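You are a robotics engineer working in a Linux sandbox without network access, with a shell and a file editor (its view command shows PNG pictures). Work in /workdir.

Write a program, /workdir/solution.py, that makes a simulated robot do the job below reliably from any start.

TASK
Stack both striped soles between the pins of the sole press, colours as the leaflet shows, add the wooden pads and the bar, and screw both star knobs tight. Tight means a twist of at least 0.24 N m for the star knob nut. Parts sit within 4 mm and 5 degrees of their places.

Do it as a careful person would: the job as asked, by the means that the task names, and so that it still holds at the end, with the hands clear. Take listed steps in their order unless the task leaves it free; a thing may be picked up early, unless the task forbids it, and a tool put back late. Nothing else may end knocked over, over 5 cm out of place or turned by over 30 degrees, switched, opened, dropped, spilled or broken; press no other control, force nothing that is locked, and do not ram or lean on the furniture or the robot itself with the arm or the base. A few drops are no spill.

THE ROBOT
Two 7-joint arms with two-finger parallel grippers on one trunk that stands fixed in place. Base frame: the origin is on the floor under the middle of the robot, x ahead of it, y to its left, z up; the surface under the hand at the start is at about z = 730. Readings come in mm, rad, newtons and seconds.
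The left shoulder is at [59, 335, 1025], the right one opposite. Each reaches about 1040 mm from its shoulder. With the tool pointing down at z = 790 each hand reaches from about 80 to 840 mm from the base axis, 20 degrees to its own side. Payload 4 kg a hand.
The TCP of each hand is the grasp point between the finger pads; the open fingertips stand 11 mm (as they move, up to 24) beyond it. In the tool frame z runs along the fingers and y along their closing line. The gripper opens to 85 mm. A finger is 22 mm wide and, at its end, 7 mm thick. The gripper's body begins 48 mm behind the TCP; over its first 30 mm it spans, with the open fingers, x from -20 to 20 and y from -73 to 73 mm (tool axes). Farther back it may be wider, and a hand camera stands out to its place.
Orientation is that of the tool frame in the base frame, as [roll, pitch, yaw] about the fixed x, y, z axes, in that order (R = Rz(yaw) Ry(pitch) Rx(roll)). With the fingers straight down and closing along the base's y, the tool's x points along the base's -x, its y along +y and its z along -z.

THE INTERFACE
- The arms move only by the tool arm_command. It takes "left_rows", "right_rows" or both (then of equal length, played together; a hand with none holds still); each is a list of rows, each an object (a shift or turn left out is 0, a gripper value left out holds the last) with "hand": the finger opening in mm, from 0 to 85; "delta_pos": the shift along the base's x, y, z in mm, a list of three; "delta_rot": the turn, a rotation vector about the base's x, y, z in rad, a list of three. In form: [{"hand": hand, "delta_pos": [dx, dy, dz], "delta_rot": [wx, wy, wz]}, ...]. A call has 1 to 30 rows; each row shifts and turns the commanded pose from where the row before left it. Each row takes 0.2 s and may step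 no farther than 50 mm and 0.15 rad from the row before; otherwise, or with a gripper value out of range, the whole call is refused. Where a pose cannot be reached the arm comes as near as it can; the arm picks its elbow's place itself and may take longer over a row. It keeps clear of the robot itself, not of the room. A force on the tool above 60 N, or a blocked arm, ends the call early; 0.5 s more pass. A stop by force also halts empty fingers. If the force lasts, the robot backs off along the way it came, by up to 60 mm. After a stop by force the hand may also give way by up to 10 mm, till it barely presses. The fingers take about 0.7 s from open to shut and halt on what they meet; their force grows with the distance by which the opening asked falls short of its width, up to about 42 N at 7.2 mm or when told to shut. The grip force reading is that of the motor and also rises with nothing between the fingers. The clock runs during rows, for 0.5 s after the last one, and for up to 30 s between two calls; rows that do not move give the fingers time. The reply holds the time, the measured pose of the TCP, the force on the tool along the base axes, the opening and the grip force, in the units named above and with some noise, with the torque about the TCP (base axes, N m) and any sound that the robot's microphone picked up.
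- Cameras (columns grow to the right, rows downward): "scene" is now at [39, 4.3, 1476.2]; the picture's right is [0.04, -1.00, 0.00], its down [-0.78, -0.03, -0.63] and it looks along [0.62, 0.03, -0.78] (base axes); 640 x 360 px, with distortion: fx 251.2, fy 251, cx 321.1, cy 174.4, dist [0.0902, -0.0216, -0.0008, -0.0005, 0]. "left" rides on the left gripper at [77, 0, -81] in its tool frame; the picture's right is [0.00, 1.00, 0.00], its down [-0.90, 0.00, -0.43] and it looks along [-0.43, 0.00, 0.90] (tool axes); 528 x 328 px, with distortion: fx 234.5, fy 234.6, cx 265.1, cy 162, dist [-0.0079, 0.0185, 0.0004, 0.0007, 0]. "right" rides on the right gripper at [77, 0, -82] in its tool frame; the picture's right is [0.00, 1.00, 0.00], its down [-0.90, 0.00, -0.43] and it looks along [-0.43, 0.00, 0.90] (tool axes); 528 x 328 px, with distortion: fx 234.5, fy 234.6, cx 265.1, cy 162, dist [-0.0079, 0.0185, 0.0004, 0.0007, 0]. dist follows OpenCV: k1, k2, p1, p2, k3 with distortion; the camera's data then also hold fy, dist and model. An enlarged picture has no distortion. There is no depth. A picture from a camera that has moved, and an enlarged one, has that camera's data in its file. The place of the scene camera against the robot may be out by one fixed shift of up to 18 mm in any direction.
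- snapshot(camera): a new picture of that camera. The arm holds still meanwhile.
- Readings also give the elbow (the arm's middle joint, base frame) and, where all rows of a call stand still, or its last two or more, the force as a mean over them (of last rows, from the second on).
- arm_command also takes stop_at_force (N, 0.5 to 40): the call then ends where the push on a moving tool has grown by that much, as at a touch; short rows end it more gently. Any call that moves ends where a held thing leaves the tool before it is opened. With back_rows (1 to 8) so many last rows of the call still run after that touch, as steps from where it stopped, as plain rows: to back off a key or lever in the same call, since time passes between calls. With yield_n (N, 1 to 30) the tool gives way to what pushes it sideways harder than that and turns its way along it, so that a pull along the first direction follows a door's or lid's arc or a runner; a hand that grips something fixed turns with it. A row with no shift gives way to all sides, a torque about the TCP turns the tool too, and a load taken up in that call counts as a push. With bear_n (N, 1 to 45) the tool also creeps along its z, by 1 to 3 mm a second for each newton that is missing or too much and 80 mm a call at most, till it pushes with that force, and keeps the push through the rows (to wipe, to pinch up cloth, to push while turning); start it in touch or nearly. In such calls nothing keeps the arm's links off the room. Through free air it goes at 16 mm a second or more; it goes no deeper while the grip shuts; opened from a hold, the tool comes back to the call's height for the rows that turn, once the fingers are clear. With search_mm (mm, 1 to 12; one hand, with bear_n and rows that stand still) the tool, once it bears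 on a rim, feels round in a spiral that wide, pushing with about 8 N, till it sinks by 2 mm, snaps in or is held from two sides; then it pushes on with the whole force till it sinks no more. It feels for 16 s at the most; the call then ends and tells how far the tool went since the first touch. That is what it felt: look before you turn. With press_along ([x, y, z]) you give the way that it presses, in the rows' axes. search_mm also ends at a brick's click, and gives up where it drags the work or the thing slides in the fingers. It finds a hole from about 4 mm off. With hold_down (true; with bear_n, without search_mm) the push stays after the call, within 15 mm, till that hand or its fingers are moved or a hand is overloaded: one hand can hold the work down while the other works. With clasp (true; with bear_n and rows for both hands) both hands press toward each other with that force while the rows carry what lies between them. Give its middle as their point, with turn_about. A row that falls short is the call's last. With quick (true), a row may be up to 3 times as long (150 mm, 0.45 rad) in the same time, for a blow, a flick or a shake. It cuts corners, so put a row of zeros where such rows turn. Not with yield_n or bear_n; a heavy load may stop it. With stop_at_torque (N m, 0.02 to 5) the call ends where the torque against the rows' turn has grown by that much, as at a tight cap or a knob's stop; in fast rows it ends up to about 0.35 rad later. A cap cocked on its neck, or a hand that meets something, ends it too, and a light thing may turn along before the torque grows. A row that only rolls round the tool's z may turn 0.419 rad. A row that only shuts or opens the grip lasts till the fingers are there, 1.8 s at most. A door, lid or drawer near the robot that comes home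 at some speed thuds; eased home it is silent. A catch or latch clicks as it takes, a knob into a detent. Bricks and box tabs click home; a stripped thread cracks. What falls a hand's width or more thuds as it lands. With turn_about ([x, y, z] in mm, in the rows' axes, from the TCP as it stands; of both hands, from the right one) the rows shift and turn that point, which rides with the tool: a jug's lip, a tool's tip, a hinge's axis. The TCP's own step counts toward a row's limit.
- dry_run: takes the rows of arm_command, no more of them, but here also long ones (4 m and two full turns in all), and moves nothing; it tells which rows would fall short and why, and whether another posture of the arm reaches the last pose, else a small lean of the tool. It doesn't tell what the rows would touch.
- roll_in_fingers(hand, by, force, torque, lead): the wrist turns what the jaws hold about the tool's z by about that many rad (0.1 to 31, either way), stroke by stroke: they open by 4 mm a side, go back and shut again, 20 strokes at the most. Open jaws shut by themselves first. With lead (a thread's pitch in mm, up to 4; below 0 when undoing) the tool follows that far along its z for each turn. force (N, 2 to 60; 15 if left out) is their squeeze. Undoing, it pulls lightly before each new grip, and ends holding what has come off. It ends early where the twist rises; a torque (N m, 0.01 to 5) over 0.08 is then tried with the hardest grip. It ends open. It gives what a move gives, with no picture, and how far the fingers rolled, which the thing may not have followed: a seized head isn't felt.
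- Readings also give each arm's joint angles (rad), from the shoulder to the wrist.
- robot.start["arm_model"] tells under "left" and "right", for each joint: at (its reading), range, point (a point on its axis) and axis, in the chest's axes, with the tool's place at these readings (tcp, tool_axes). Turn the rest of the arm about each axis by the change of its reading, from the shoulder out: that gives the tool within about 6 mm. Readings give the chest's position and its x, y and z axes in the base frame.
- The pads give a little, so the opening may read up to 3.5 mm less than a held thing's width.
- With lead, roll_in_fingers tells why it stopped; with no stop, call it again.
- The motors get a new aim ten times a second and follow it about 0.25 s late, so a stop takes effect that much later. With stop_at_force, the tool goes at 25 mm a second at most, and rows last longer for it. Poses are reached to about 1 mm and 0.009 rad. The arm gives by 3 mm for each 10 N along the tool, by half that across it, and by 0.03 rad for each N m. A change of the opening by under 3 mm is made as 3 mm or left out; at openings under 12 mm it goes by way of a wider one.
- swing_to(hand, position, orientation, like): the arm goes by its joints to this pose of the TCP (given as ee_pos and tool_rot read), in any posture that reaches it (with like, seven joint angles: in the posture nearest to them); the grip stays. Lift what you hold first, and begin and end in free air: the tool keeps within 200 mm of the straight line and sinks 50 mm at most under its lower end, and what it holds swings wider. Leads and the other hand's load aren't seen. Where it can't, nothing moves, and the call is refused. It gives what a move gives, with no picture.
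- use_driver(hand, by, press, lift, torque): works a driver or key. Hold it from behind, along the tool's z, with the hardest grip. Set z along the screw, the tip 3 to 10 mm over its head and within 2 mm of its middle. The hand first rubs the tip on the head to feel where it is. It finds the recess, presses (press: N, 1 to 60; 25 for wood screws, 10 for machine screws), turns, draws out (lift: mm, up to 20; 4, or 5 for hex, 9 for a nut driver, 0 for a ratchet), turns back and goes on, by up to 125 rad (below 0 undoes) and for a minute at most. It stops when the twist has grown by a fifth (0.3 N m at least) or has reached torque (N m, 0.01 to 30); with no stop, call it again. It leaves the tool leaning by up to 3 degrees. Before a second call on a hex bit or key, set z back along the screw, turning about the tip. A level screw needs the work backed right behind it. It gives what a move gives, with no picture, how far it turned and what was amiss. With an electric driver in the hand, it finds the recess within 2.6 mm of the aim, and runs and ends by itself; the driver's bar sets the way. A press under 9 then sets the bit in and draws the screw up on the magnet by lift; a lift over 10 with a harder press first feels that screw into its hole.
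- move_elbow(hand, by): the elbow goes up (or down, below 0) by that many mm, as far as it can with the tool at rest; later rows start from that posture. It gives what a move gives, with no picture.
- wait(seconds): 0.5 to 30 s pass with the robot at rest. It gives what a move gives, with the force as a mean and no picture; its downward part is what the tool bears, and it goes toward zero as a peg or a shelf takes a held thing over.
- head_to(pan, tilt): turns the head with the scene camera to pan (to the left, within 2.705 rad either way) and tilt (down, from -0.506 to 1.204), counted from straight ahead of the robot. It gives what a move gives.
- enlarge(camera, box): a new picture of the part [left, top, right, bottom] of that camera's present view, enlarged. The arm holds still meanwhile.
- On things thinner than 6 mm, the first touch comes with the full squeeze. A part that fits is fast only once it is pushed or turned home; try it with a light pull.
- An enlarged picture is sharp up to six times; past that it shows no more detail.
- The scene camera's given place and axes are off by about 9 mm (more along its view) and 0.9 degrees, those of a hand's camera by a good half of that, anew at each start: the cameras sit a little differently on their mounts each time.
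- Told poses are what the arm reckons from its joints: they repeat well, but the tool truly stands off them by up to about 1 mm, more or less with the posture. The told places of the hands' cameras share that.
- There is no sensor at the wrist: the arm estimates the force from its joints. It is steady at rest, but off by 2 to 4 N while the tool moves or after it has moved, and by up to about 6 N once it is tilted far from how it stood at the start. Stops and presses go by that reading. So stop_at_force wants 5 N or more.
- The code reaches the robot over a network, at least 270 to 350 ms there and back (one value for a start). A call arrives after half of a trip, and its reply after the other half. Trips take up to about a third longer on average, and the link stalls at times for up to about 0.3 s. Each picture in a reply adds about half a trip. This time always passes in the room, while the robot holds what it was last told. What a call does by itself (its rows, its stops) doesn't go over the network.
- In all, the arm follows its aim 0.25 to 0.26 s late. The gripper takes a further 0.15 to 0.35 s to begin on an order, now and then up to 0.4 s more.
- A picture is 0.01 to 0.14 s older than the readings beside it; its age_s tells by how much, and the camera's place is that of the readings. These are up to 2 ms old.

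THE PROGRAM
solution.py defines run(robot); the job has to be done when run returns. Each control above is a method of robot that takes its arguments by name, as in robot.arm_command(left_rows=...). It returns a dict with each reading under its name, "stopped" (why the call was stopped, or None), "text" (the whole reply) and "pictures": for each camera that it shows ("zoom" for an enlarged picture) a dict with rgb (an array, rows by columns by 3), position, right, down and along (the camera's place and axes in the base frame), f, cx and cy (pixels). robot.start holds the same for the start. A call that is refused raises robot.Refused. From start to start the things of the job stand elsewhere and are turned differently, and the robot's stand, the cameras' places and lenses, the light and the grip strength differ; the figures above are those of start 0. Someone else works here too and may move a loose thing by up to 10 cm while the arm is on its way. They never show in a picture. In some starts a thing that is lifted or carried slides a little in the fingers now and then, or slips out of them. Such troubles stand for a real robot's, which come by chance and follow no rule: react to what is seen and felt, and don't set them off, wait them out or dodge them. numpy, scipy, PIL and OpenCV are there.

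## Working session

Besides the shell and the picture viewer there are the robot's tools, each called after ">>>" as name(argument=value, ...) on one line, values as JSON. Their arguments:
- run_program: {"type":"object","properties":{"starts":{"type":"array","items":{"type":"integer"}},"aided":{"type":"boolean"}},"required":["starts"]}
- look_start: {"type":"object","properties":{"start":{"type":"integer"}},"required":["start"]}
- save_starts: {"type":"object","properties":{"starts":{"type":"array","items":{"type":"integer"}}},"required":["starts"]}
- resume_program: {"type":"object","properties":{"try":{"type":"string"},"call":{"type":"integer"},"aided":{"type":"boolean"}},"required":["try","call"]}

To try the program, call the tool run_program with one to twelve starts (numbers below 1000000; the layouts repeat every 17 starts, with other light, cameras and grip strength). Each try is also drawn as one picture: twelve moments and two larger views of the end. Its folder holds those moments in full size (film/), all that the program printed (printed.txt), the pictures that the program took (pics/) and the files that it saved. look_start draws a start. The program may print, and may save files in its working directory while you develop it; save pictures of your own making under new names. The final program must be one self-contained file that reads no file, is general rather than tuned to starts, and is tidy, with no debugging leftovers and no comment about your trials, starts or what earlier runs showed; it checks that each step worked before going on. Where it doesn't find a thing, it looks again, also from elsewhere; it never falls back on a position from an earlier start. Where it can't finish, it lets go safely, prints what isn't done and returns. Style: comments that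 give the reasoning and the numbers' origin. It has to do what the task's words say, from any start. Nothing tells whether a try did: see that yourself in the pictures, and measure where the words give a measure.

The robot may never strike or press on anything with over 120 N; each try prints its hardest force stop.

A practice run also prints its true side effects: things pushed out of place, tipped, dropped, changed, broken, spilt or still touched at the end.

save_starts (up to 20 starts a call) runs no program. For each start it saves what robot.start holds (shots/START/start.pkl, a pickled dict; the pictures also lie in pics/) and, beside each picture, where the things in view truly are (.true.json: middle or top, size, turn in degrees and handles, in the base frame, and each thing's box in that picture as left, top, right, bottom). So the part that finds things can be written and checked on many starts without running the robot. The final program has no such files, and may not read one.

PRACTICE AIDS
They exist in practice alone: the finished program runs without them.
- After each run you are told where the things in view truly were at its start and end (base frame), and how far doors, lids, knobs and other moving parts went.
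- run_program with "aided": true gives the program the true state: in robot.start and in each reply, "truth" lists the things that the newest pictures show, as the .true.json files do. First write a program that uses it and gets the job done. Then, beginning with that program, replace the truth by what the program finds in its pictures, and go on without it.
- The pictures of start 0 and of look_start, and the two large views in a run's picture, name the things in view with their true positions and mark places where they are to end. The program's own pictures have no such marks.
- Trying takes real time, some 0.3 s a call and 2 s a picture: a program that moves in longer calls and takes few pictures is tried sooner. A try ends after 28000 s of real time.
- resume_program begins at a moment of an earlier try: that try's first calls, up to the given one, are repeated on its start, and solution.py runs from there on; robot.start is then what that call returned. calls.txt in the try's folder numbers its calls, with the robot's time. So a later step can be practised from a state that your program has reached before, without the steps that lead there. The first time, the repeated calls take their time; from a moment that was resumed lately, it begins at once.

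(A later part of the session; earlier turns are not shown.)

```bash
cd /workdir; cat dev/a_things.py dev/b_vision.py
```

```text
"""Stacks two striped soles in the sole press, adds the pads and the bar, and tightens both knobs.

Every thing is found by its outline: a coarse search in a picture redrawn as seen from above, then
a fit of the thing's edges to the picture. The clearances (0.8 mm at the pins and the studs) are
smaller than the errors of the told poses, so each part is lined up from a picture that shows both
the part in the fingers and the press: what is wrong with that camera's place then cancels.

Units are mm, rad and N. Poses are 4 x 4 matrices in the base frame.
"""
from collections import namedtuple
from dataclasses import dataclass
from itertools import product

import cv2
import numpy as np
from scipy.interpolate import CubicSpline
from scipy.optimize import least_squares
from scipy.spatial.transform import Rotation


# ------------------------------------------------------------------------------------ poses

def shift(x=0.0, y=0.0, z=0.0):
    pose = np.eye(4)
    pose[:3, 3] = x, y, z
    return pose


def turn(x=0.0, y=0.0, z=0.0):
    """The turn given by a rotation vector."""
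    pose = np.eye(4)
    pose[:3, :3] = Rotation.from_rotvec([x, y, z]).as_matrix()
    return pose


def inverse(pose):
    return np.linalg.inv(pose)


def apply(pose, points):
    return np.asarray(points, float) @ pose[:3, :3].T + pose[:3, 3]


def corners_of(low, high):
    return np.array(list(product(*zip(low, high))))


def rotvec(pose):
    return Rotation.from_matrix(pose[:3, :3]).as_rotvec()


def difference(a, b):
    """The shift and the turn that take pose a to pose b, in a's axes."""
    step = inverse(a) @ b
    return np.r_[step[:3, 3], rotvec(step)]


def stepped(pose, step):
    """The counterpart of difference."""
    return pose @ shift(*step[:3]) @ turn(*step[3:])


def yaw_of(pose):
    return np.arctan2(pose[1, 0], pose[0, 0])


def tilt_of(pose):
    return np.arccos(np.clip(pose[2, 2], -1, 1))


def distance(a, b):
    return np.linalg.norm(a[:3, 3] - b[:3, 3])


def levelled(pose):
    return shift(*pose[:3, 3]) @ turn(z=yaw_of(pose))


def raised(pose, by):
    return shift(z=by) @ pose


def wrapped(angle, period=2 * np.pi):
    return (angle + period / 2) % period - period / 2


# ----------------------------------------------------------------------------------- things
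# All sizes are measured from enlarged hand camera pictures taken from several sides. A thing's
# origin is the middle of its top face. The press has x toward the toes and y to the left.

TABLE_Z = 730.0
COLOURS = ("black", "orange", "white", "blue", "yellow")  # the leaflet's steps 2 to 6, bottom first
PLATE_SIZE, PLATE_HEIGHT, SLAT_HEIGHT = (188.0, 268.0), 12.0, 12.0
LAYER_HEIGHT, PAD_HEIGHT = 6.0, 14.0
SOLE_Y = 47.6  # each sole's middle lies this far to its side of the plate's middle
PIN_HEIGHT, PIN_RADIUS = 42.0, 3.0
RIGHT_PINS = ((-70.5, -67.1), (-70.0, -29.4), (32.9, -80.3), (36.7, -14.5), (69.1, -60.8), (72.5, -23.6))
STUD_Y, STUD_HEIGHT, STUD_RADIUS, STUD_PITCH = 116.0, 76.0, 4.0, 1.25  # M8
BAR_SIZE, BAR_HEIGHT, BAR_HOLE_RADIUS = (26.0, 262.0), 14.0, 4.75
KNOB_HEIGHT, STAR_HEIGHT, KNOB_HOLE_RADIUS = 21.0, 13.5, 4.25
THREAD_LENGTH = 7.7  # a knob slides onto its stud up to this far from the bar
TIGHT = 0.24  # N m, from the task

# The right sole's outline, anticlockwise, x toward the toe; the left one is its mirror image.
SOLE_OUTLINE = np.array([
    (73.1, 16.6), (67.3, 23.2), (59.0, 27.0), (50.0, 28.9), (41.0, 29.4), (31.9, 28.5),
    (23.1, 26.5), (14.5, 23.8), (6.1, 20.7), (-2.3, 17.7), (-10.8, 15.3), (-19.5, 14.5),
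    (-28.3, 15.3), (-37.0, 17.0), (-45.8, 18.9), (-55.0, 19.6), (-64.2, 17.3), (-71.3, 11.5),
    (-74.4, 3.2), (-74.3, -5.8), (-71.0, -13.7), (-64.6, -18.7), (-56.5, -21.0), (-47.8, -21.9),
    (-38.7, -22.2), (-29.7, -22.4), (-20.8, -23.2), (-12.0, -24.4), (-3.1, -25.8), (5.7, -27.4),
    (14.6, -28.8), (23.5, -29.4), (32.2, -28.9), (40.8, -27.2), (49.0, -24.1), (56.6, -19.8),
    (63.1, -14.4), (68.7, -8.1), (73.0, -0.4), (74.7, 8.1)])

# The columns of an outline, which has one row for each of its points.
POINT, OUTWARD, WALL, PAINTED = slice(0, 3), slice(3, 6), 6, 7


def outline(xy, wall, painted=False):
    """A closed edge with the material on its left, over a side wall that goes `wall` mm down."""
    along = np.roll(xy, -1, 0) - np.roll(xy, 1, 0)
    along /= np.linalg.norm(along, axis=1, keepdims=True)
    one = np.ones(len(xy))
    return np.c_[xy, 0 * one, along[:, 1], -along[:, 0], 0 * one, wall * one, painted * one]


def sole_outline(side, wall, painted=False):
    corners = SOLE_OUTLINE if side < 0 else SOLE_OUTLINE[::-1] * [1, -1]
    curve = CubicSpline(np.arange(len(corners) + 1), np.r_[corners, corners[:1]], bc_type="periodic")
    return outline(curve(np.arange(0, len(corners), 0.25)), wall, painted)


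def box_outline(size, wall, spacing):
    corners = np.array([(1, -1), (1, 1), (-1, 1), (-1, -1)]) * np.array(size) / 2
    sides = []
    for a, b in zip(corners, np.roll(corners, -1, 0)):
        length = np.linalg.norm(b - a)
        xy = np.linspace(a, b, max(int(length / spacing), 12))
        sides.append(outline(xy, wall)[1:-1])  # the corners are rounded
    return np.vstack(sides)


def hole_outline(y, radius):
    angle = np.linspace(2 * np.pi, 0, 24, endpoint=False)
    return outline(np.c_[radius * np.cos(angle), y + radius * np.sin(angle)], 0.0)


def knob_outline():
    angle = np.linspace(0, 2 * np.pi, 80, endpoint=False)
    radius = 16.7 + 1.75 * np.cos(5 * angle)  # five lobes, one of them on the x axis
    star = outline(np.c_[radius * np.cos(angle), radius * np.sin(angle)], STAR_HEIGHT)
    return np.r_[star, hole_outline(0.0, KNOB_HOLE_RADIUS)]


def painted_sole(side):
    """The white line on the plate: 1.5 mm wide, just inside the sole's edge."""
    line = sole_outline(side, 0.0, painted=True)[::2]
    line[:, POINT] += [0, side * SOLE_Y, 0] - 0.75 * line[:, OUTWARD]
    return line


# place: the pose of the fingertips' middle, x along the pads; width: the thing's, between them;
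# shut: the opening to ask for; leans, rolls: the turns of the hand that it allows, about the
# closing line and across it; offsets: the shifts along x that it allows.
Handle = namedtuple("Handle", "place width shut leans rolls offsets", defaults=((0.0,), (0.0,), (0.0,)))
# edges: its outline; spots: (x, y, colour) on its top; period: the turn after which it looks alike.
Thing = namedtuple("Thing", "name edges spots height period handle", defaults=(None,))


def sole_part(side, colour):
    """A pad or a layer. Both are taken at the waist, where there are no pins."""
    leans = np.linspace(-0.42, 0.42, 13)
    if colour == "wood":
        name, height = "pad", PAD_HEIGHT
        # Here the edges are parallel over the 22 mm of a finger, so that the grip cannot twist it.
        handle = Handle(shift(-25.2, side * 3.2, 3.5 - height) @ turn(z=side * 0.066), 39.8, 0.0, leans)
    else:
        name, height = colour + " layer", LAYER_HEIGHT
        # Foam squeezes out of a shallow grip, so the tips go below its bottom, 3 mm clear of the
        # slat under its heel. On so thin a thing the jaws first shut with their full force, to
        # 28 mm. Asked for more than that, they spring back and may lose it; 28 mm gives 12 to 16 N.
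        handle = Handle(shift(-23.2, side * 3.4, -1.5 - height) @ turn(z=side * 0.066), 39.8, 28.0, leans)
    spots = [(x, 0, colour) for x in (-55, -30, 0, 25, 50)]
    return Thing(("left " if side > 0 else "right ") + name, sole_outline(side, height), spots, height,
                 2 * np.pi, handle)


def squeezed(thing, gap):
    """The thing as it looks between fingers with that gap: foam gets narrower all along."""
    if not thing.handle.shut:
        return thing
    place, edges = thing.handle.place, thing.edges.copy()
    narrower = np.diag([1, min((gap - 0.5) / thing.handle.width, 1), 1, 1])
    edges[:, POINT] = apply(place @ narrower @ inverse(place), edges[:, POINT])
    return thing._replace(edges=edges)


PLATE_EDGES = box_outline(PLATE_SIZE, PLATE_HEIGHT, 5.0)
PRESS_LINES = Thing("press", np.r_[painted_sole(1), painted_sole(-1)],
                    [(x, y, "green") for x in (-50, 50) for y in (-105, 0, 105)], PLATE_HEIGHT, 2 * np.pi)
PRESS = PRESS_LINES._replace(edges=np.r_[PLATE_EDGES, PRESS_LINES.edges])
# The bar lies behind the press, often beyond the reach of an upright hand.
BAR = Thing("bar", np.r_[box_outline(BAR_SIZE, BAR_HEIGHT, 3.0), hole_outline(STUD_Y, BAR_HOLE_RADIUS),
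                         hole_outline(-STUD_Y, BAR_HOLE_RADIUS)],
            [(0, STUD_Y, "hole"), (0, -STUD_Y, "hole"), (0, 0, "grey")], BAR_HEIGHT, np.pi,
            Handle(shift(z=1.5 - BAR_HEIGHT) @ turn(z=np.pi / 2), BAR_SIZE[0], 0.0,
                   np.linspace(-0.64, 0.64, 9), np.linspace(-0.21, 0.21, 13), np.linspace(-36, 36, 7)))
# The pads close on the star's lobes, alike from all sides. The hand has to be upright, since it
# turns the knob about its own axis.
KNOB = Thing("knob", knob_outline(), [(x, y, "black") for x in (-7, 7) for y in (-7, 7)], KNOB_HEIGHT,
             2 * np.pi / 5, Handle(shift(z=1.5 - STAR_HEIGHT), 34.3, 0.0))


def press_tops():
    """Points on the upper edges of the press itself: what a hand from above may hit."""
    posts = [(x, side * y, PIN_HEIGHT, PIN_RADIUS) for x, y in RIGHT_PINS for side in (1, -1)]
    posts += [(0, side * STUD_Y, STUD_HEIGHT, STUD_RADIUS) for side in (1, -1)]
    rims = [(x + radius * np.cos(angle), y + radius * np.sin(angle), z)
            for x, y, z, radius in posts for angle in np.arange(8) * np.pi / 4]
    return np.r_[PLATE_EDGES[:, POINT], rims]


# --------------------------------------------------------------------------------- pictures

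def camera_pose(picture):
    pose = shift(*picture["position"])
    axes = np.c_[picture["right"], picture["down"], picture["along"]]
    pose[:3, :3] = Rotation.from_matrix(axes).as_matrix()
    return pose


def enlarged(robot, camera, pose, points):
    """A new picture, as much enlarged as still shows the points to the camera at that pose."""
    lens = robot.start["pictures"][camera]
    size = np.array(lens["rgb"].shape[1::-1], float)
    local = apply(inverse(pose), points)
    uv = np.clip(local[:, :2] / np.maximum(local[:, 2:], 1.0) * lens["f"] + [lens["cx"], lens["cy"]], 0, size)
    half = size / 2 * max(*(np.ptp(uv, axis=0) / size), 1 / 6)  # past six times there is no more detail
    middle = np.clip((uv.min(0) + uv.max(0)) / 2, half, size - half)
    box = np.round(np.r_[middle - half, middle + half]).tolist()
    return robot.enlarge(camera=camera, box=box)["pictures"]["zoom"]


def around(thing, pose, margin):
    """The corners of a box round the thing."""
    x, y = np.abs(thing.edges[:, :2]).max(0) + margin
    return apply(pose, corners_of((-x, -y, -thing.height), (x, y, 0)))


def sample(image, uv):
    uv = uv.astype(np.float32)
    return cv2.remap(image, uv[..., 0], uv[..., 1], cv2.INTER_LINEAR, borderMode=cv2.BORDER_REPLICATE)


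def greys(rgb):
    """The unsaturated, not too dark pixels: mostly the table."""
    pixels = rgb.reshape(-1, 3)
    chosen = (pixels.min(1) > 0.75 * pixels.max(1)) & (pixels.max(1) > 60)
    return pixels[chosen] if chosen.any() else pixels


def colour_cast(picture):
    grey = greys(cv2.GaussianBlur(picture["rgb"].astype(np.float32), (0, 0), 2))
    return np.median(grey / grey.mean(1, keepdims=True), 0)


class View:
    """An undistorted picture, the camera's pose, and the pixels that the own fingers hide."""

    def __init__(self, picture, pose, cast, blockers=()):
        self.rgb = (picture["rgb"] / cast).astype(np.float32)
        self.pose, self.f = pose, picture["f"]
        self.centre = np.array([picture["cx"], picture["cy"]])
        self.smooth = cv2.GaussianBlur(self.rgb, (0, 0), 1.0)
        self.slope_v, self.slope_u = np.gradient(self.smooth, axis=(0, 1))
        self.grain = np.median(np.linalg.norm(self.slope_u, axis=2))
        # The table's brightness lies between these; floor, shadows and white things are grey too.
        self.table = np.percentile(greys(self.smooth).max(1), (50, 85))
        self.free = np.zeros(self.rgb.shape[:2], np.float32)
        self.free[3:-3, 3:-3] = 1
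        for corners in blockers:
            cv2.fillConvexPoly(self.free, cv2.convexHull(self.project(corners).astype(np.int32)), 0)

    def local(self, points):
        return (points - self.pose[:3, 3]) @ self.pose[:3, :3]

    def project(self, points):
        local = self.local(points)
        return local[..., :2] / np.maximum(local[..., 2:], 1.0) * self.f + self.centre

    def pixel_size(self, points):
        return np.maximum(self.local(points)[..., 2], 1.0) / self.f

    def sees(self, uv):
        return sample(self.free, uv.reshape(len(uv), -1, 2)).reshape(uv.shape[:-1]) > 0.99


def colour_mask(rgb, colour, table):
    """Which pixels have the colour; `table` is the range of the table's brightness in that picture."""
    hue, saturation, value = cv2.split(cv2.cvtColor(rgb, cv2.COLOR_RGB2HSV))
    if colour == "hole":  # a dark spot of some 10 mm, in a top view with 2 mm pixels
        return value < 0.8 * cv2.morphologyEx(value, cv2.MORPH_CLOSE, np.ones((8, 8), np.uint8))
    brownish = (12 < hue) & (hue < 39)
    # Orange and wood share their hue; their saturations are about 0.77 and 0.55.
    return {"black": (saturation < 0.3) & (value < 0.65 * table[1]),
            "white": (saturation < 0.17) & (value > 0.9 * table[0]),
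            "grey": saturation < 0.25,
            "blue": (195 < hue) & (hue < 235) & (saturation > 0.4),
            "yellow": (40 < hue) & (hue < 70) & (saturation > 0.35),
            "orange": brownish & (saturation > 0.665),
            "wood": brownish & (0.35 < saturation) & (saturation <= 0.665),
            "green": (95 < hue) & (hue < 185) & (saturation > 0.09)}[colour]


# --------------------------------------------------------------------- fitting an outline

Edges = namedtuple("Edges", "points target normal pixel wall painted found")
Fit = namedtuple("Fit", "pose support")


def find_edges(view, edges, pose, reach):
    """Seeks the picture's edge within `reach` mm of each visible point of the outline."""
    points, outward = edges[:, POINT], edges[:, OUTWARD]
    uv = view.project(apply(pose, points))
    along = view.project(apply(pose, points + 0.1 * np.cross([0, 0, 1], outward))) - uv
    along /= np.linalg.norm(along, axis=1, keepdims=True) + 1e-9
    normal = np.c_[-along[:, 1], along[:, 0]]
    pixel = view.pixel_size(apply(pose, points))
    # A side wall that faces the camera has two edges. Far apart, each is sought by itself; close
    # together, the one that is found may be either.
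    foot = points - edges[:, [WALL]] * [0, 0, 1]
    wall = np.maximum(((view.project(apply(pose, foot)) - uv) * normal).sum(1), 0) * pixel
    apart = wall > 2 * reach + 3 * pixel
    wall[apart] = 0
    points = np.r_[points, foot[apart]]
    rows = np.r_[np.arange(len(edges)), np.flatnonzero(apart)]
    uv = view.project(apply(pose, points)) + (normal * (wall / pixel / 2)[:, None])[rows]
    span = ((reach + wall / 2) / pixel + 1.5)[rows]
    seen = view.sees(uv) & view.sees(uv - normal[rows] * span[:, None])
    if not seen.any():
        return None
    points, rows, uv, span = points[seen], rows[seen], uv[seen], span[seen]
    along, normal, painted = along[rows], normal[rows], edges[rows, PAINTED] > 0

    offsets = np.linspace(-1, 1, 41) * span[:, None]
    line = uv[:, None] + normal[:, None] * offsets[..., None]
    slope = 0
    for aside in (-2, 0, 2):  # a mean along the edge, against the grain
        at = line + aside * along[:, None]
        slope += (sample(view.slope_u, at) * normal[:, None, [0]]
                  + sample(view.slope_v, at) * normal[:, None, [1]]) / 3
    brightness = sample(view.smooth, line).min(2)
    ridge = (brightness - brightness.min(1, keepdims=True)) / 3
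    strength = np.where(painted[:, None], ridge, np.linalg.norm(slope, axis=2))
    before, middle, after = strength[:, :-2], strength[:, 1:-1], strength[:, 2:]
    # The faces are plain, so the first clear edge from the inside is the thing's own; later ones
    # belong to its shadow or to what lies behind it.
    least = np.maximum(np.where(painted, 0.9, 0.35) * strength.max(1), 2.0 * view.grain)
    peaks = (middle > before) & (middle >= after) & (middle > least[:, None])
    first = np.arange(len(rows)), peaks.argmax(1)
    bend = np.minimum(before[first] - 2 * middle[first] + after[first], -1e-6)
    between = np.clip((before[first] - after[first]) / (2 * bend), -1, 1)
    offset = offsets[:, 1:-1][first] + between * span / 20
    target = uv + normal * offset[:, None]
    return Edges(points, target, normal, pixel[rows], wall[rows], painted, peaks.any(1) & view.sees(target))


def edge_misses(view, found, pose):
    """How far (mm) each edge lies outside the outline, and how a step of the pose changes that."""
    world = apply(pose, found.points)
    local = view.local(world)
    misses = ((found.target - view.project(world)) * found.normal).sum(1) * found.pixel
    misses -= found.wall * (misses > found.wall / 2)
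    depthwise = -(found.normal * local[:, :2]).sum(1) / local[:, 2]
    by_shift = np.c_[found.normal, depthwise] @ view.pose[:3, :3].T @ pose[:3, :3]
    # Blur and glare make all edges of a thing seem a little further out or in: the last column.
    return misses, np.c_[by_shift, np.cross(found.points, by_shift), found.pixel * ~found.painted]


def shows_colour(view, thing, pose):
    """Whether most of the thing's top, as far as it is in view, has its colour."""
    spots = [spot for spot in thing.spots if spot[2] != "hole"]
    uv = view.project(apply(pose, [(x, y, 0) for x, y, _ in spots]))
    right = colour_mask(sample(view.smooth, uv[:, None]), spots[0][2], view.table)[:, 0]
    seen = view.sees(uv)
    return 2 * (right & seen).sum() >= seen.sum()


def fit(views, thing, guess, spread, reach=6.0, locked=(0, 0, 0)):
    """Refines a pose. `spread` is how far the guess may be off: (xy, z, tilt, yaw).

    `locked` is an axis of the thing about which it cannot have turned. The support is the share
    of the visible outline that has an edge where it should.
    """
    xy, z, tilt, yaw = spread
    stiffness = np.diag(1 / np.array([xy, xy, z, tilt, tilt, yaw, 0.15]) ** 2)
    stiffness[3:6, 3:6] += np.outer(locked, locked) / 0.001 ** 2
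    pose, swell = guess, 0.0
    for reach in np.r_[np.geomspace(reach, 1.0, 5), 1.0]:
        edges = [(view, found) for view in views if (found := find_edges(view, thing.edges, pose, reach))]
        if sum(len(found.points) for _, found in edges) < len(thing.edges) / 4:
            return Fit(guess, 0.0)
        found = Edges(*map(np.concatenate, zip(*(found for _, found in edges))))
        tolerance = np.sqrt((reach / 3) ** 2 + (0.5 * found.pixel) ** 2 + (found.wall / 3) ** 2)
        for _ in range(4):
            misses, slopes = map(np.concatenate, zip(*(edge_misses(*each, pose) for each in edges)))
            misses -= swell * slopes[:, 6]
            weights = found.found / (tolerance ** 2 * (1 + (misses / tolerance) ** 2) ** 2)
            step = np.linalg.solve(
                slopes.T * weights @ slopes + stiffness,
                slopes.T * weights @ misses - stiffness @ np.r_[difference(guess, pose), swell])
            pose, swell = stepped(pose, step[:6]), swell + step[6]
    support = np.mean(found.found & (abs(misses) < 1.5 * tolerance))
    return Fit(pose, support * shows_colour(views[0], thing, pose))


# -------------------------------------------------------------------- searching a picture

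def search(view, thing, plane, radius, count=4):
    """Poses, best first, at which the thing may lie with its top in the plane, near its origin."""
    step = 2.0
    size = int(np.abs(thing.edges[:, :2]).max() * 1.25 / step) + 2
    half = int(radius / step) + size
    ticks = np.arange(-half, half + 1) * step
    grid = apply(plane, np.stack(np.meshgrid(ticks, ticks, [0], indexing="ij"), -1)[:, :, 0])
    uv = view.project(grid)
    seen = view.sees(uv)
    if not seen.any():
        return []
    blur = max(0.4 * step / np.median(view.pixel_size(grid)[seen]), 0.6)
    top = sample(cv2.GaussianBlur(view.rgb, (0, 0), blur), uv)
    masks = {colour: cv2.dilate((colour_mask(top, colour, view.table) & seen).astype(np.uint8), np.ones((3, 3)))
             for *_, colour in thing.spots}
    # Edge directions as doubled angles, so that light-on-dark and dark-on-light count alike, and
    # with their strength capped, so that a faint outline beats a few strong stray lines.
    slope_x, slope_y = np.gradient(np.log(top + 20), axis=(0, 1))
    field = ((slope_x + 1j * slope_y) ** 2).sum(2) * seen
    field /= abs(field) + 0.003
    field = cv2.GaussianBlur(np.dstack([field.real, field.imag]).astype(np.float32), (0, 0), 1.0)

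    best = np.zeros((2 * (half - size) + 1,) * 2, np.float32)
    best_yaw = best.copy()
    for yaw in np.arange(-thing.period / 2, thing.period / 2, min(3.0 / (size * step), 0.1) * 1.6):
        facing = turn(z=yaw)
        cells = np.round(apply(facing, thing.edges[:, POINT])[:, :2] / step).astype(int) + size
        outward = apply(facing, thing.edges[:, OUTWARD])
        doubled = (outward[:, 0] + 1j * outward[:, 1]) ** 2 / len(cells)
        template = np.zeros((2 * size + 1, 2 * size + 1, 2), np.float32)
        np.add.at(template, tuple(cells.T), np.c_[doubled.real, doubled.imag])
        right_colour = 0.0
        for x, y, colour in thing.spots:
            i, j = np.round(apply(facing, [x, y, 0])[:2] / step).astype(int) + size
            right_colour += masks[colour][i:i + len(best), j:j + len(best)] / len(thing.spots)
        score = cv2.matchTemplate(field, template, cv2.TM_CCORR) * right_colour ** 2 * (right_colour > 0.55)
        best_yaw[score > best] = yaw
        best = np.maximum(best, score)

    poses = []
    while len(poses) < count and best.max() > 0.12:
        i, j = np.unravel_index(best.argmax(), best.shape)
        poses.append(plane @ shift(ticks[i + size], ticks[j + size]) @ turn(z=best_yaw[i, j]))
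        best[max(i - 6, 0):i + 7, max(j - 6, 0):j + 7] = 0
    return poses


# On a thing, 80 % and more of the outline has an edge; on shadows, slats or its mirror image, 55 %.
CLEAR_SUPPORT, GOOD_SUPPORT = 0.8, 0.68
PRESS_SUPPORT = 0.55  # its pins and studs hide a part of its lines; a wrong fit has 35 %
NOTHING = Fit(None, 0.0)


def best_of(fits):
    return max(fits, key=lambda found: found.support, default=NOTHING)


def seek(view, thing, planes, radius, spread):
    """The best fit of the thing about one of the planes; a clear one ends the search."""
    best = NOTHING
    for plane in planes:
        best = best_of([best] + [fit([view], thing, pose, spread) for pose in search(view, thing, plane, radius)])
        if best.support >= CLEAR_SUPPORT:
            break
    return best
```

```bash
cd /workdir; for s in 4 16; do echo "#### $s"; grep -nE "== .*knob|ROLL|TWIST|^The |EXTRA|FINAL" runs/024_start$s/printed.txt | sed -n '1,46p' | cut -c1-330; done
```

```text
#### 4
141:The left yellow layer: the left arm did not arrive (stopped in row 6 (left hand): the held thing left the tool; the commanded pose is now the measured one).
186:The right pad: the right arm did not arrive (stopped in row 5 (right hand): the held thing left the tool; the commanded pose is now the measured one).
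220:== left knob at call 350 t 686
230:   ROLL {'hand': 'left', 'by': 31, 'lead': 1.25, 'torque': 0.4} {'stopped': None, 't': 779.3, 'fingers rolled': 15.882, 'strokes': 6} [649.6, 145.0, 839.3] 2.69
231:   ROLL {'hand': 'left', 'by': np.float64(19.680828838636685), 'lead': 1.25, 'torque': 0.4} {'stopped': None, 't': 840.8, 'fingers rolled': 12.741, 'strokes': 5} [649.8, 144.8, 838.1] 2.836
232:   ROLL {'hand': 'left', 'by': np.float64(6.939828838636688), 'lead': 1.25, 'torque': 0.4} {'stopped': None, 't': 885.5, 'fingers rolled': 6.946, 'strokes': 4} [649.8, 144.6, 837.4] 0.607
234:== right knob at call 372 t 892
244:   ROLL {'hand': 'right', 'by': 31, 'lead': 1.25, 'torque': 0.4} {'stopped': None, 't': 990.3, 'fingers rolled': 15.184, 'strokes': 6} [649.3, -85.4, 841.1] -2.786
245:   ROLL {'hand': 'right', 'by': np.float64(20.378828838636686), 'lead': 1.25, 'torque': 0.4} {'stopped': None, 't': 1050.7, 'fingers rolled': 12.566, 'strokes': 5} [649.9, -85.5, 839.9] -2.759
247:   ROLL {'hand': 'right', 'by': np.float64(7.812828838636686), 'lead': 1.25, 'torque': 0.4} {'stopped': 'the grip shut on nothing', 't': 1096.6, 'fingers rolled': 6.283, 'strokes': 3} [651.2, -85.4, 844.0] 0.077
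249:   TWIST [420] right knob turned 0.174 twist 0.12 [0.04, 0.05, 0.13, 0.23] [0.21, 0.18, 0.15, 0.22, 0.18, 0.26, 0.23, 0.22, 0.26, 0.19, 0.15, 0.09, 0.15, 0.14] ['0.95', '0.95'] err [-1.4 -1.2  0.7] true yaw -161.0 tilt 0
251:   ROLL {'hand': 'right', 'by': 10.053096491487338, 'lead': 1.25, 'torque': 0.4} {'stopped': 'the twist at the wrist rose to the torque asked for', 't': 1183.4, 'fingers rolled': 6.51, 'strokes': 5} [649.7, -86.0, 831.3] -0.639
252:   TWIST [444] right knob turned 0.097 twist 0.35 [0.04, 0.04, -0.01, -0.02] [0.13, 0.35, 0.28, 0.28, 0.26, 0.24, 0.08, 0.13, 0.14, 0.27, 0.34, 0.38, 0.31, 0.32] ['0.94', '0.90'] err [-1.4 -1.2  1.7] true yaw 173.0 tilt 0
253:   TWIST [467] right knob turned 0.126 twist 0.32 [0.08, 0.14, 0.0, 0.11] [0.24, 0.26, 0.29, 0.34, 0.3, 0.41, 0.28, 0.27, 0.37, 0.4, 0.4, 0.35, 0.35, 0.4] ['0.91', '0.91'] err [-1.4 -1.2  1.7] true yaw 167.0 tilt 0
255:   ROLL {'hand': 'right', 'by': 10.053096491487338, 'lead': 1.25, 'torque': 0.4} {'stopped': 'the twist at the wrist rose to the torque asked for', 't': 1277.2, 'fingers rolled': 4.171, 'strokes': 4} [649.9, -85.5, 834.4] -0.948
256:   TWIST [491] right knob turned 0.017 twist 0.25 [0.17, 0.11, 0.03, 0.08] [0.08, 0.16, 0.22, 0.28, 0.32, 0.26, 0.21, 0.07, 0.16, 0.13, 0.17, 0.26, 0.3, 0.38] ['0.90', '0.92'] err [-1.4 -1.2  1.7] true yaw 160.0 tilt 0
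257:   TWIST [514] right knob turned 0.015 twist 0.12 [-0.04, 0.04, 0.14, 0.09] [0.21, 0.13, 0.11, 0.15, -0.01, 0.06, 0.13, 0.08, 0.07, 0.01, 0.1, 0.05, 0.11, 0.28] ['0.90', '0.93'] err [-1.4 -1.2  1.7] true yaw 159.0 tilt 0
258:   TWIST [537] right knob turned 0.018 twist 0.23 [0.18, -0.1, -0.01, 0.2] [0.28, 0.18, 0.2, 0.25, 0.26, 0.22, 0.19, 0.17, 0.14, 0.18, 0.18, 0.24, 0.13, 0.15] ['0.92', '0.94'] err [-1.4 -1.2  1.7] true yaw 158.0 tilt 0
259:   TWIST [560] right knob turned 0.018 twist 0.18 [0.15, 0.11, -0.01, 0.06] [0.2, 0.23, 0.06, 0.1, 0.05, 0.09, 0.07, 0.08, 0.05, 0.21, 0.2, 0.29, 0.2, 0.08] ['0.93', '0.93'] err [-1.4 -1.2  1.7] true yaw 157.0 tilt 0
260:   TWIST [583] right knob turned 0.019 twist 0.22 [0.16, 0.11, 0.16, 0.13] [0.32, 0.35, 0.32, 0.33, 0.34, 0.35, 0.36, 0.3, 0.3, 0.25, 0.11, 0.14, 0.25, 0.15] ['0.91', '0.93'] err [-1.4 -1.2  1.7] true yaw 156.0 tilt 0
261:The right knob: it does not get tight; its twist is 0.22 N m.
262:   TWIST [609] right knob turned 0.029 twist 0.16 [0.09, 0.12, 0.14, 0.13] [0.32, 0.29, 0.25, 0.22, 0.27, 0.18, 0.05, 0.17, 0.22, 0.25, 0.25, 0.1, 0.07, 0.09] ['0.87', '0.91'] err [-1.4 -1.2  1.7] true yaw 154.0 tilt 0
263:   TWIST [632] right knob turned 0.046 twist 0.07 [0.23, 0.27, 0.22, 0.13] [0.32, 0.27, 0.28, 0.17, 0.17, 0.07, 0.11, 0.13, 0.28, 0.19, 0.12, 0.13, 0.07, 0.13] ['0.91', '0.92'] err [-1.4 -1.2  1.7] true yaw 152.0 tilt 0
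264:   TWIST [655] right knob turned 0.057 twist 0.32 [0.11, 0.09, 0.04, 0.11] [0.32, 0.24, 0.26, 0.25, 0.3, 0.38, 0.42, 0.4, 0.3, 0.23, 0.31, 0.36, 0.3, 0.34] ['0.89', '0.89'] err [-1.4 -1.2  1.7] true yaw 148.0 tilt 0
265:   TWIST [678] right knob turned 0.062 twist 0.34 [0.05, 0.06, 0.04, 0.11] [0.33, 0.32, 0.41, 0.4, 0.38, 0.41, 0.31, 0.35, 0.34, 0.3, 0.36, 0.28, 0.23, 0.31] ['0.90', '0.92'] err [-1.4 -1.2  1.7] true yaw 145.0 tilt 0
266:   TWIST [701] right knob turned 0.077 twist 0.41 [0.11, 0.01, 0.03, 0.05] [0.35, 0.44, 0.36, 0.35, 0.27, 0.22, 0.26, 0.28, 0.33, 0.43, 0.38, 0.25, 0.39, 0.44] ['0.88', '0.95'] err [-1.4 -1.2  1.7] true yaw 141.0 tilt 0
267:   TWIST [724] right knob turned 0.131 twist 0.42 [0.07, 0.08, 0.16, 0.24] [0.42, 0.48, 0.46, 0.59, 0.58, 0.44, 0.54, 0.56, 0.52, 0.52, 0.42, 0.42, 0.44, 0.37] ['0.87', '0.88'] err [-1.4 -1.2  1.7] true yaw 134.0 tilt 0
269:   ROLL {'hand': 'right', 'by': 10.053096491487338, 'lead': 1.25, 'torque': 0.4} {'stopped': 'the twist at the wrist rose to the torque asked for', 't': 1657.0, 'fingers rolled': 4.398, 'strokes': 5} [649.4, -85.6, 834.2] 1.354
270:   TWIST [748] right knob turned 0.005 twist 0.19 [0.14, 0.01, 0.08, -0.04] [0.08, -0.08, 0.07, 0.08, 0.02, 0.09, 0.19, 0.15, 0.18, 0.21, 0.14, 0.15, 0.17, 0.35] ['0.90', '0.92'] err [-1.4 -1.2  1.7] true yaw 129.0 tilt 0
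271:   TWIST [771] right knob turned 0.002 twist 0.18 [0.07, 0.04, 0.05, 0.11] [0.27, 0.2, 0.24, 0.2, 0.23, 0.16, 0.11, 0.07, 0.04, 0.09, 0.05, 0.03, 0.09, 0.25] ['0.89', '0.89'] err [-1.4 -1.2  1.7] true yaw 129.0 tilt 0
272:The right knob: it does not get tight; its twist is 0.18 N m.
273:   TWIST [797] right knob turned 0.006 twist 0.24 [-0.03, -0.02, 0.22, 0.17] [0.37, 0.36, 0.31, 0.17, 0.28, 0.27, 0.19, 0.23, 0.22, 0.15, 0.11, 0.15, 0.06, 0.11] ['0.90', '0.88'] err [-1.4 -1.2  1.7] true yaw 129.0 tilt 0
274:   TWIST [820] right knob turned 0.009 twist 0.19 [0.02, 0.01, 0.03, 0.05] [0.17, 0.2, 0.14, 0.14, 0.16, 0.21, 0.24, 0.19, 0.22, 0.19, 0.12, 0.15, 0.19, 0.2] ['0.89', '0.90'] err [-1.4 -1.2  1.7] true yaw 128.0 tilt 0
275:   TWIST [843] right knob turned 0.015 twist 0.22 [0.15, 0.21, 0.13, 0.02] [0.34, 0.34, 0.3, 0.24, 0.19, 0.07, 0.25, 0.27, 0.22, 0.21, 0.02, 0.05, 0.1, 0.17] ['0.90', '0.86'] err [-1.4 -1.2  1.7] true yaw 127.0 tilt 0
276:   TWIST [866] right knob turned 0.014 twist 0.15 [0.14, 0.11, 0.13, 0.11] [0.26, 0.28, 0.27, 0.19, 0.25, 0.23, 0.21, 0.19, 0.23, 0.23, 0.18, 0.16, 0.02, 0.08] ['0.89', '0.91'] err [-1.4 -1.2  1.7] true yaw 127.0 tilt 0
277:   TWIST [889] right knob turned 0.093 twist 0.20 [0.16, 0.09, 0.09, 0.12] [0.17, 0.16, 0.21, 0.2, 0.14, 0.16, 0.13, 0.25, 0.3, 0.36, 0.26, 0.25, 0.24, 0.2] ['0.93', '0.92'] err [-1.4 -1.2  1.7] true yaw 121.0 tilt 0
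278:   TWIST [912] right knob turned 0.029 twist 0.24 [0.1, 0.15, 0.13, 0.06] [0.27, 0.35, 0.23, 0.24, 0.37, 0.24, 0.29, 0.21, 0.11, 0.25, 0.13, 0.2, 0.26, 0.24] ['0.86', '0.90'] err [-1.4 -1.2  1.7] true yaw 120.0 tilt 0
279:   TWIST [935] right knob turned 0.035 twist 0.17 [0.18, 0.22, 0.2, 0.14] [0.29, 0.36, 0.38, 0.26, 0.31, 0.21, 0.23, 0.24, 0.32, 0.31, 0.34, 0.12, 0.12, 0.08] ['0.88', '0.88'] err [-1.4 -1.2  1.7] true yaw 118.0 tilt 0
280:The right knob: it cannot be made out on its stud.
281:   TWIST [969] right knob turned 0.071 twist 0.35 [0.04, 0.04, 0.02, 0.01] [0.15, 0.11, 0.23, 0.31, 0.28, 0.37, 0.3, 0.32, 0.44, 0.31, 0.37, 0.32, 0.29, 0.25] ['0.69', '0.64', '0.84'] err [-1.4 -1.2  1.7] true yaw 115.0 tilt 0
282:The right knob: it cannot be made out on its stud.
283:   TWIST [1003] right knob turned 0.053 twist 0.25 [0.03, 0.07, 0.26, 0.05] [0.33, 0.33, 0.32, 0.38, 0.46, 0.35, 0.22, 0.25, 0.24, 0.25, 0.36, 0.38, 0.25, 0.18] ['0.65', '0.88', '0.88'] err [-1.4 -1.2  1.7] true yaw 112.0 tilt 0
284:The right knob: it cannot be made out on its stud.
285:The right knob: it cannot be made out on its stud.
286:   TWIST [1078] right knob turned 0.034 twist 0.26 [0.01, 0.06, 0.05, 0.07] [0.16, 0.24, 0.25, 0.21, 0.28, 0.26, 0.17, 0.02, 0.1, 0.18, 0.36, 0.3, 0.32, 0.22] ['0.58', '0.90', '0.89'] err [-1.4 -1.2  1.7] true yaw 104.0 tilt 0
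287:   TWIST [1101] right knob turned -0.000 twist 0.34 [0.04, 0.1, 0.22, 0.1] [0.11, 0.14, 0.08, 0.14, 0.18, 0.21, 0.19, 0.09, 0.21, 0.47, 0.48, 0.57, 0.42, 0.32] ['0.93', '0.89'] err [-1.4 -1.2  1.7] true yaw 104.0 tilt 0
#### 16
191:The bar: the right arm did not arrive (stopped in row 6 (right hand): the held thing left the tool; the commanded pose is now the measured one).
207:== left knob at call 322 t 619
217:   ROLL {'hand': 'left', 'by': 31, 'lead': 1.25, 'torque': 0.4} {'stopped': None, 't': 719.3, 'fingers rolled': 16.057, 'strokes': 6} [649.8, 95.6, 838.0] 2.787
218:   ROLL {'hand': 'left', 'by': np.float64(19.50582883863669), 'lead': 1.25, 'torque': 0.4} {'stopped': None, 't': 782.1, 'fingers rolled': 12.566, 'strokes': 5} [650.9, 95.8, 836.6] 2.786
219:   ROLL {'hand': 'left', 'by': np.float64(6.939828838636688), 'lead': 1.25, 'torque': 0.4} {'stopped': None, 't': 827.2, 'fingers rolled': 6.946, 'strokes': 4} [650.0, 95.7, 836.5] 0.541
221:== right knob at call 346 t 833
231:   ROLL {'hand': 'right', 'by': 31, 'lead': 1.25, 'torque': 0.4} {'stopped': None, 't': 930.2, 'fingers rolled': 15.882, 'strokes': 6} [650.6, -135.9, 839.1] -2.726
232:   ROLL {'hand': 'right', 'by': np.float64(19.680828838636685), 'lead': 1.25, 'torque': 0.4} {'stopped': None, 't': 992.1, 'fingers rolled': 12.741, 'strokes': 5} [650.0, -135.7, 836.9] -2.875
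233:   ROLL {'hand': 'right', 'by': np.float64(6.939828838636688), 'lead': 1.25, 'torque': 0.4} {'stopped': None, 't': 1037.5, 'fingers rolled': 6.946, 'strokes': 4} [650.0, -134.6, 836.6] -0.675
235:   TWIST [394] right knob turned 0.167 twist 0.13 [0.26, 0.29, 0.2, 0.18] [0.24, 0.28, 0.3, 0.29, 0.35, 0.34, 0.32, 0.38, 0.35, 0.33, 0.33, 0.29, 0.26, 0.25] ['0.96', '0.92'] err [-0.4 -0.   1.4] true yaw 105.0 tilt 0
237:   ROLL {'hand': 'right', 'by': 10.053096491487338, 'lead': 1.25, 'torque': 0.4} {'stopped': 'the twist at the wrist rose to the torque asked for', 't': 1119.3, 'fingers rolled': 4.398, 'strokes': 5} [650.0, -136.1, 833.1] -1.087
238:   TWIST [418] right knob turned 0.172 twist 0.19 [0.28, 0.29, 0.22, 0.14] [0.37, 0.24, 0.29, 0.31, 0.41, 0.37, 0.36, 0.33, 0.34, 0.35, 0.33, 0.31, 0.4, 0.41] ['0.85', '0.91'] err [-0.4 -0.   2.4] true yaw 165.0 tilt 0
240:   ROLL {'hand': 'right', 'by': 10.053096491487338, 'lead': 1.25, 'torque': 0.4} {'stopped': 'the twist at the wrist rose to the torque asked for', 't': 1162.2, 'fingers rolled': 0.017, 'strokes': 2} [649.9, -136.1, 833.3] -0.007
241:   TWIST [442] right knob turned 0.043 twist 0.20 [0.08, 0.18, 0.2, 0.12] [0.27, 0.36, 0.34, 0.38, 0.37, 0.28, 0.3, 0.3, 0.25, 0.12, 0.12, 0.27, 0.3, 0.31] ['0.85', '0.85'] err [-0.4 -0.   2.4] true yaw 155.0 tilt 0
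242:   TWIST [465] right knob turned 0.106 twist 0.34 [0.14, 0.17, 0.25, 0.29] [0.54, 0.58, 0.57, 0.59, 0.52, 0.49, 0.49, 0.55, 0.49, 0.45, 0.43, 0.36, 0.27, 0.42] ['0.87', '0.90'] err [-0.4 -0.   2.4] true yaw 149.0 tilt 0
244:   ROLL {'hand': 'right', 'by': 10.053096491487338, 'lead': 1.25, 'torque': 0.4} {'stopped': 'the twist at the wrist rose to the torque asked for', 't': 1231.8, 'fingers rolled': 0.017, 'strokes': 2} [650.4, -135.6, 832.8] -0.138
245:   TWIST [489] right knob turned 0.144 twist 0.44 [0.24, 0.28, 0.28, 0.19] [0.46, 0.54, 0.53, 0.58, 0.56, 0.69, 0.49, 0.61, 0.58, 0.59, 0.48, 0.61, 0.73, 0.68] ['0.86', '0.88'] err [-0.4 -0.   2.4] true yaw 139.0 tilt 0
247:   ROLL {'hand': 'right', 'by': 10.053096491487338, 'lead': 1.25, 'torque': 0.4} {'stopped': 'the twist at the wrist rose to the torque asked for', 't': 1274.3, 'fingers rolled': 0.262, 'strokes': 2} [649.0, -136.3, 833.8] -0.302
248:   TWIST [513] right knob turned 0.143 twist 0.48 [0.04, 0.15, 0.2, 0.16] [0.36, 0.63, 0.45, 0.29, 0.5, 0.58, 0.47, 0.59, 0.65, 0.67, 0.51, 0.62, 0.43, 0.65] ['0.91', '0.89'] err [-0.4 -0.   2.4] true yaw 130.0 tilt 0
250:   ROLL {'hand': 'right', 'by': 10.053096491487338, 'lead': 1.25, 'torque': 0.4} {'stopped': 'the twist at the wrist rose to the torque asked for', 't': 1315.3, 'fingers rolled': 0.017, 'strokes': 2} [649.9, -136.0, 833.8] 0.014
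251:   TWIST [537] right knob turned 0.028 twist 0.24 [0.26, 0.23, 0.23, 0.2] [0.41, 0.41, 0.31, 0.36, 0.44, 0.33, 0.32, 0.32, 0.36, 0.42, 0.46, 0.38, 0.44, 0.5] ['0.89', '0.88'] err [-0.4 -0.   2.4] true yaw 127.0 tilt 0
252:   TWIST [560] right knob turned 0.025 twist 0.27 [0.29, 0.27, 0.31, 0.29] [0.59, 0.56, 0.46, 0.41, 0.43, 0.5, 0.51, 0.34, 0.32, 0.3, 0.31, 0.29, 0.47, 0.46] ['0.87', '0.90'] err [-0.4 -0.   2.4] true yaw 126.0 tilt 0
253:The right knob: it does not get tight; its twist is 0.27 N m.
254:   TWIST [586] right knob turned 0.027 twist 0.21 [0.18, 0.24, 0.31, 0.31] [0.45, 0.45, 0.39, 0.54, 0.5, 0.31, 0.41, 0.29, 0.28, 0.31, 0.16, 0.27, 0.34, 0.26] ['0.92', '0.87'] err [-0.4 -0.   2.4] true yaw 124.0 tilt 0
255:   TWIST [609] right knob turned 0.046 twist 0.36 [0.22, 0.18, 0.24, 0.18] [0.35, 0.39, 0.35, 0.44, 0.51, 0.45, 0.51, 0.62, 0.47, 0.56, 0.55, 0.55, 0.53, 0.47] ['0.87', '0.86'] err [-0.4 -0.   2.4] true yaw 122.0 tilt 0
257:The right knob holds a twist of 0.36 N m.
258:   TWIST [639] left knob turned 0.127 twist 0.25 [0.0, 0.09, 0.07, 0.07] [0.19, 0.07, 0.3, 0.22, 0.22, 0.16, 0.2, 0.16, 0.38, 0.33, 0.01, 0.16, 0.19, 0.28] ['0.93', '0.85'] err [-0.6 -0.  -0.6] true yaw 45.0 tilt 0
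260:   ROLL {'hand': 'left', 'by': 10.053096491487338, 'lead': 1.25, 'torque': 0.4} {'stopped': 'the twist at the wrist rose to the torque asked for', 't': 1491.3, 'fingers rolled': 0.035, 'strokes': 2} [649.3, 96.4, 832.1] 0.119
261:   TWIST [663] left knob turned 0.166 twist 0.47 [-0.07, -0.04, -0.06, 0.05] [0.19, 0.23, 0.08, 0.23, 0.44, 0.27, 0.42, 0.32, 0.34, 0.19, 0.3, 0.45, 0.49, 0.32] ['0.92', '0.85'] err [-0.6 -0.  -0.6] true yaw 35.0 tilt 0
263:   ROLL {'hand': 'left', 'by': 10.053096491487338, 'lead': 1.25, 'torque': 0.4} {'stopped': 'the twist at the wrist rose to the torque asked for', 't': 1533.1, 'fingers rolled': 0.384, 'strokes': 2} [649.4, 96.5, 832.6] 0.365
264:   TWIST [687] left knob turned 0.070 twist 0.29 [0.0, 0.04, 0.09, 0.02] [0.14, 0.08, 0.11, 0.06, 0.21, -0.02, 0.24, 0.29, 0.14, 0.35, 0.34, 0.26, 0.2, 0.17] ['0.88', '0.91'] err [-0.6 -0.  -0.6] true yaw 27.0 tilt 0
265:   TWIST [710] left knob turned 0.016 twist 0.28 [-0.03, -0.05, -0.03, -0.12] [-0.16, -0.05, -0.06, 0.0, -0.06, -0.05, 0.07, 0.1, 0.07, 0.27, -0.04, 0.19, 0.06, 0.21] ['0.90', '0.93'] err [-0.6 -0.  -0.6] true yaw 26.0 tilt 0
266:   TWIST [733] left knob turned 0.022 twist 0.20 [-0.02, -0.07, -0.02, -0.03] [0.18, 0.01, 0.16, 0.06, 0.12, -0.12, 0.03, 0.03, -0.12, 0.09, 0.12, -0.07, 0.15, 0.16] ['0.90', '0.91'] err [-0.6 -0.  -0.6] true yaw 25.0 tilt 0
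267:   TWIST [756] left knob turned 0.020 twist 0.20 [0.18, 0.16, 0.1, 0.12] [0.4, 0.2, 0.22, 0.33, 0.22, 0.24, 0.13, 0.2, 0.07, 0.17, 0.32, 0.28, 0.25, 0.33] ['0.90', '0.92'] err [-0.6 -0.  -0.6] true yaw 25.0 tilt 0
268:   TWIST [779] left knob turned 0.009 twist 0.28 [-0.01, -0.03, -0.06, -0.05] [0.18, 0.17, 0.09, 0.16, 0.13, 0.15, 0.17, -0.08, 0.12, 0.05, 0.21, 0.18, 0.23, 0.26] ['0.89', '0.91'] err [-0.6 -0.  -0.6] true yaw 25.0 tilt 0
269:   TWIST [802] left knob turned 0.017 twist 0.31 [-0.06, -0.09, -0.14, -0.12] [0.19, 0.12, 0.15, 0.04, 0.01, 0.19, 0.09, 0.04, 0.12, 0.0, -0.08, 0.1, 0.06, 0.22] ['0.92', '0.92'] err [-0.6 -0.  -0.6] true yaw 24.0 tilt 0
271:The left knob holds a twist of 0.31 N m.
272:   TWIST [832] right knob turned 0.065 twist 0.33 [0.2, 0.23, 0.11, 0.15] [0.05, 0.24, 0.32, 0.23, 0.21, 0.33, 0.41, 0.23, 0.49, 0.48, 0.4, 0.39, 0.5, 0.47] ['0.86', '0.88'] err [-0.4 -0.   2.4] true yaw 128.0 tilt 0
273:   TWIST [855] right knob turned 0.025 twist 0.29 [0.27, 0.29, 0.29, 0.27] [0.54, 0.38, 0.27, 0.27, 0.39, 0.4, 0.34, 0.27, 0.4, 0.43, 0.46, 0.43, 0.61, 0.57] ['0.88', '0.90'] err [-0.4 -0.   2.4] true yaw 127.0 tilt 0
274:   TWIST [878] right knob turned 0.032 twist 0.27 [0.08, 0.09, 0.15, 0.15] [0.32, 0.32, 0.17, 0.36, 0.4, 0.33, 0.14, 0.33, 0.3, 0.27, 0.16, 0.34, 0.39, 0.41] ['0.89', '0.86'] err [-0.4 -0.   2.4] true yaw 125.0 tilt 0
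275:   TWIST [901] right knob turned 0.029 twist 0.40 [0.02, 0.01, 0.09, 0.16] [0.44, 0.44, 0.52, 0.49, 0.39, 0.47, 0.34, 0.47, 0.4, 0.41, 0.21, 0.27, 0.21, 0.23] ['0.91', '0.84'] err [-0.4 -0.   2.4] true yaw 123.0 tilt 0
277:The right knob holds a twist of 0.40 N m.
278:   TWIST [931] left knob turned 0.161 twist 0.27 [-0.11, -0.12, -0.14, -0.17] [0.04, -0.04, -0.01, 0.01, 0.02, 0.03, 0.04, 0.01, 0.05, 0.13, 0.06, 0.01, 0.14, 0.07] ['0.90', '0.84'] err [-0.6 -0.  -0.6] true yaw 36.0 tilt 0
280:   ROLL {'hand': 'left', 'by': 10.053096491487338, 'lead': 1.25, 'torque': 0.4} {'stopped': 'the twist at the wrist rose to the torque asked for', 't': 1887.6, 'fingers rolled': 0.017, 'strokes': 2} [650.0, 95.9, 832.0] -0.026
281:   TWIST [955] left knob turned 0.147 twist 0.31 [0.0, 0.02, -0.02, 0.03] [0.25, 0.13, 0.11, 0.18, 0.32, 0.19, 0.12, 0.19, -0.01, 0.22, 0.28, 0.35, 0.26, 0.22] ['0.82', '0.88'] err [-0.6 -0.  -0.6] true yaw 28.0 tilt 0
283:   ROLL {'hand': 'left', 'by': 10.053096491487338, 'lead': 1.25, 'torque': 0.4} {'stopped': 'the twist at the wrist rose to the torque asked for', 't': 1928.0, 'fingers rolled': 0.0, 'strokes': 2} [649.5, 95.9, 832.2] -0.049
```

```bash
cd /workdir; ls runs/024_start4 | grep -v "^o\|^v\|^s" ; sed -n '1,5p' runs/024_start4/calls.txt; grep -n "roll_in" runs/024_start4/calls.txt | head -5; python - <<'E'
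import json,glob
f=sorted(glob.glob('/workdir/shots/4/pics/*scene*.true.json'))[0]
for t in json.load(open(f)) if isinstance(json.load(open(f)),list) else json.load(open(f)).get('things',[]):
    print(t)
E
```

```text
calls.txt
film
film.png
pics
printed.txt
1 6.8 s arm_command
2 13.8 s arm_command
3 15.3 s head_to
4 15.6 s snapshot
5 16.2 s enlarge
366:366 779.3 s roll_in_fingers
367:367 840.8 s roll_in_fingers
368:368 885.5 s roll_in_fingers
389:389 990.3 s roll_in_fingers
390:390 1050.7 s roll_in_fingers
{'name': 'black sole layer', 'centre': [726.0, 336.0, 745.0], 'size': [59.0, 149.0, 6.0], 'yaw': 84.0, 'tilt': 180, 'foot_top_z': [742.0, 748.0], 'box': [244, 122, 268, 149]}
{'name': 'orange sole layer', 'centre': [557.0, 443.0, 745.0], 'size': [59.0, 149.0, 6.0], 'yaw': 84.0, 'tilt': 180, 'foot_top_z': [742.0, 748.0], 'box': [198, 150, 228, 183]}
{'name': 'white sole layer', 'centre': [716.0, 248.0, 745.0], 'size': [59.0, 149.0, 6.0], 'yaw': 84.0, 'tilt': 180, 'foot_top_z': [742.0, 748.0], 'box': [266, 127, 288, 154]}
{'name': 'blue sole layer', 'centre': [537.0, 269.0, 745.0], 'size': [59.0, 149.0, 6.0], 'yaw': 84.0, 'tilt': 180, 'foot_top_z': [742.0, 748.0], 'box': [247, 159, 273, 193]}
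{'name': 'yellow sole layer', 'centre': [736.0, 423.0, 745.0], 'size': [59.0, 149.0, 6.0], 'yaw': 84.0, 'tilt': 180, 'foot_top_z': [742.0, 748.0], 'box': [222, 119, 248, 145]}
{'name': 'pressure pad', 'centre': [547.0, 356.0, 749.0], 'size': [59.0, 149.0, 14.0], 'yaw': 84.0, 'tilt': 180, 'foot_top_z': [742.0, 756.0], 'box': [222, 153, 250, 187]}
{'name': 'black sole layer', 'centre': [543.0, -303.0, 745.0], 'size': [59.0, 149.0, 6.0], 'yaw': -82.0, 'tilt': 0, 'foot_top_z': [742.0, 748.0], 'box': [412, 173, 436, 211]}
{'name': 'orange sole layer', 'centre': [734.0, -364.0, 745.0], 'size': [59.0, 149.0, 6.0], 'yaw': -82.0, 'tilt': 0, 'foot_top_z': [742.0, 748.0], 'box': [424, 136, 447, 167]}
{'name': 'white sole layer', 'centre': [531.0, -216.0, 745.0], 'size': [59.0, 149.0, 6.0], 'yaw': -82.0, 'tilt': 0, 'foot_top_z': [742.0, 748.0], 'box': [387, 173, 409, 212]}
{'name': 'blue sole layer', 'centre': [722.0, -277.0, 745.0], 'size': [59.0, 149.0, 6.0], 'yaw': -82.0, 'tilt': 0, 'foot_top_z': [742.0, 748.0], 'box': [401, 136, 422, 167]}
{'name': 'yellow sole layer', 'centre': [556.0, -390.0, 745.0], 'size': [59.0, 149.0, 6.0], 'yaw': -82.0, 'tilt': 0, 'foot_top_z': [742.0, 748.0], 'box': [438, 173, 465, 211]}
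{'name': 'pressure pad', 'centre': [709.0, -190.0, 749.0], 'size': [59.0, 149.0, 14.0], 'yaw': -82.0, 'tilt': 0, 'foot_top_z': [742.0, 756.0], 'box': [379, 136, 398, 167]}
{'name': 'press bar', 'centre': [775.0, 51.0, 737.0], 'size': [262.0, 26.0, 14.0], 'yaw': -83.0, 'tilt': 0, 'foot_top_z': [730.0, 744.0], 'box': [295, 132, 361, 139]}
{'name': 'star knob nut', 'centre': [500.0, 37.0, 740.0], 'size': [35.0, 35.0, 21.0], 'yaw': 106.0, 'tilt': 0, 'foot_top_z': [730.0, 751.0], 'box': [318, 186, 328, 197]}
{'name': 'star knob nut', 'centre': [478.0, -25.0, 740.0], 'size': [35.0, 35.0, 21.0], 'yaw': 39.0, 'tilt': 0, 'foot_top_z': [730.0, 751.0], 'box': [336, 193, 346, 204]}
{'name': 'slatted rest', 'centre': [637.0, 346.0, 736.0], 'size': [256.0, 278.0, 12.0], 'yaw': -96.0, 'tilt': 0, 'foot_top_z': [730.0, 742.0], 'box': [196, 122, 291, 191]}
```

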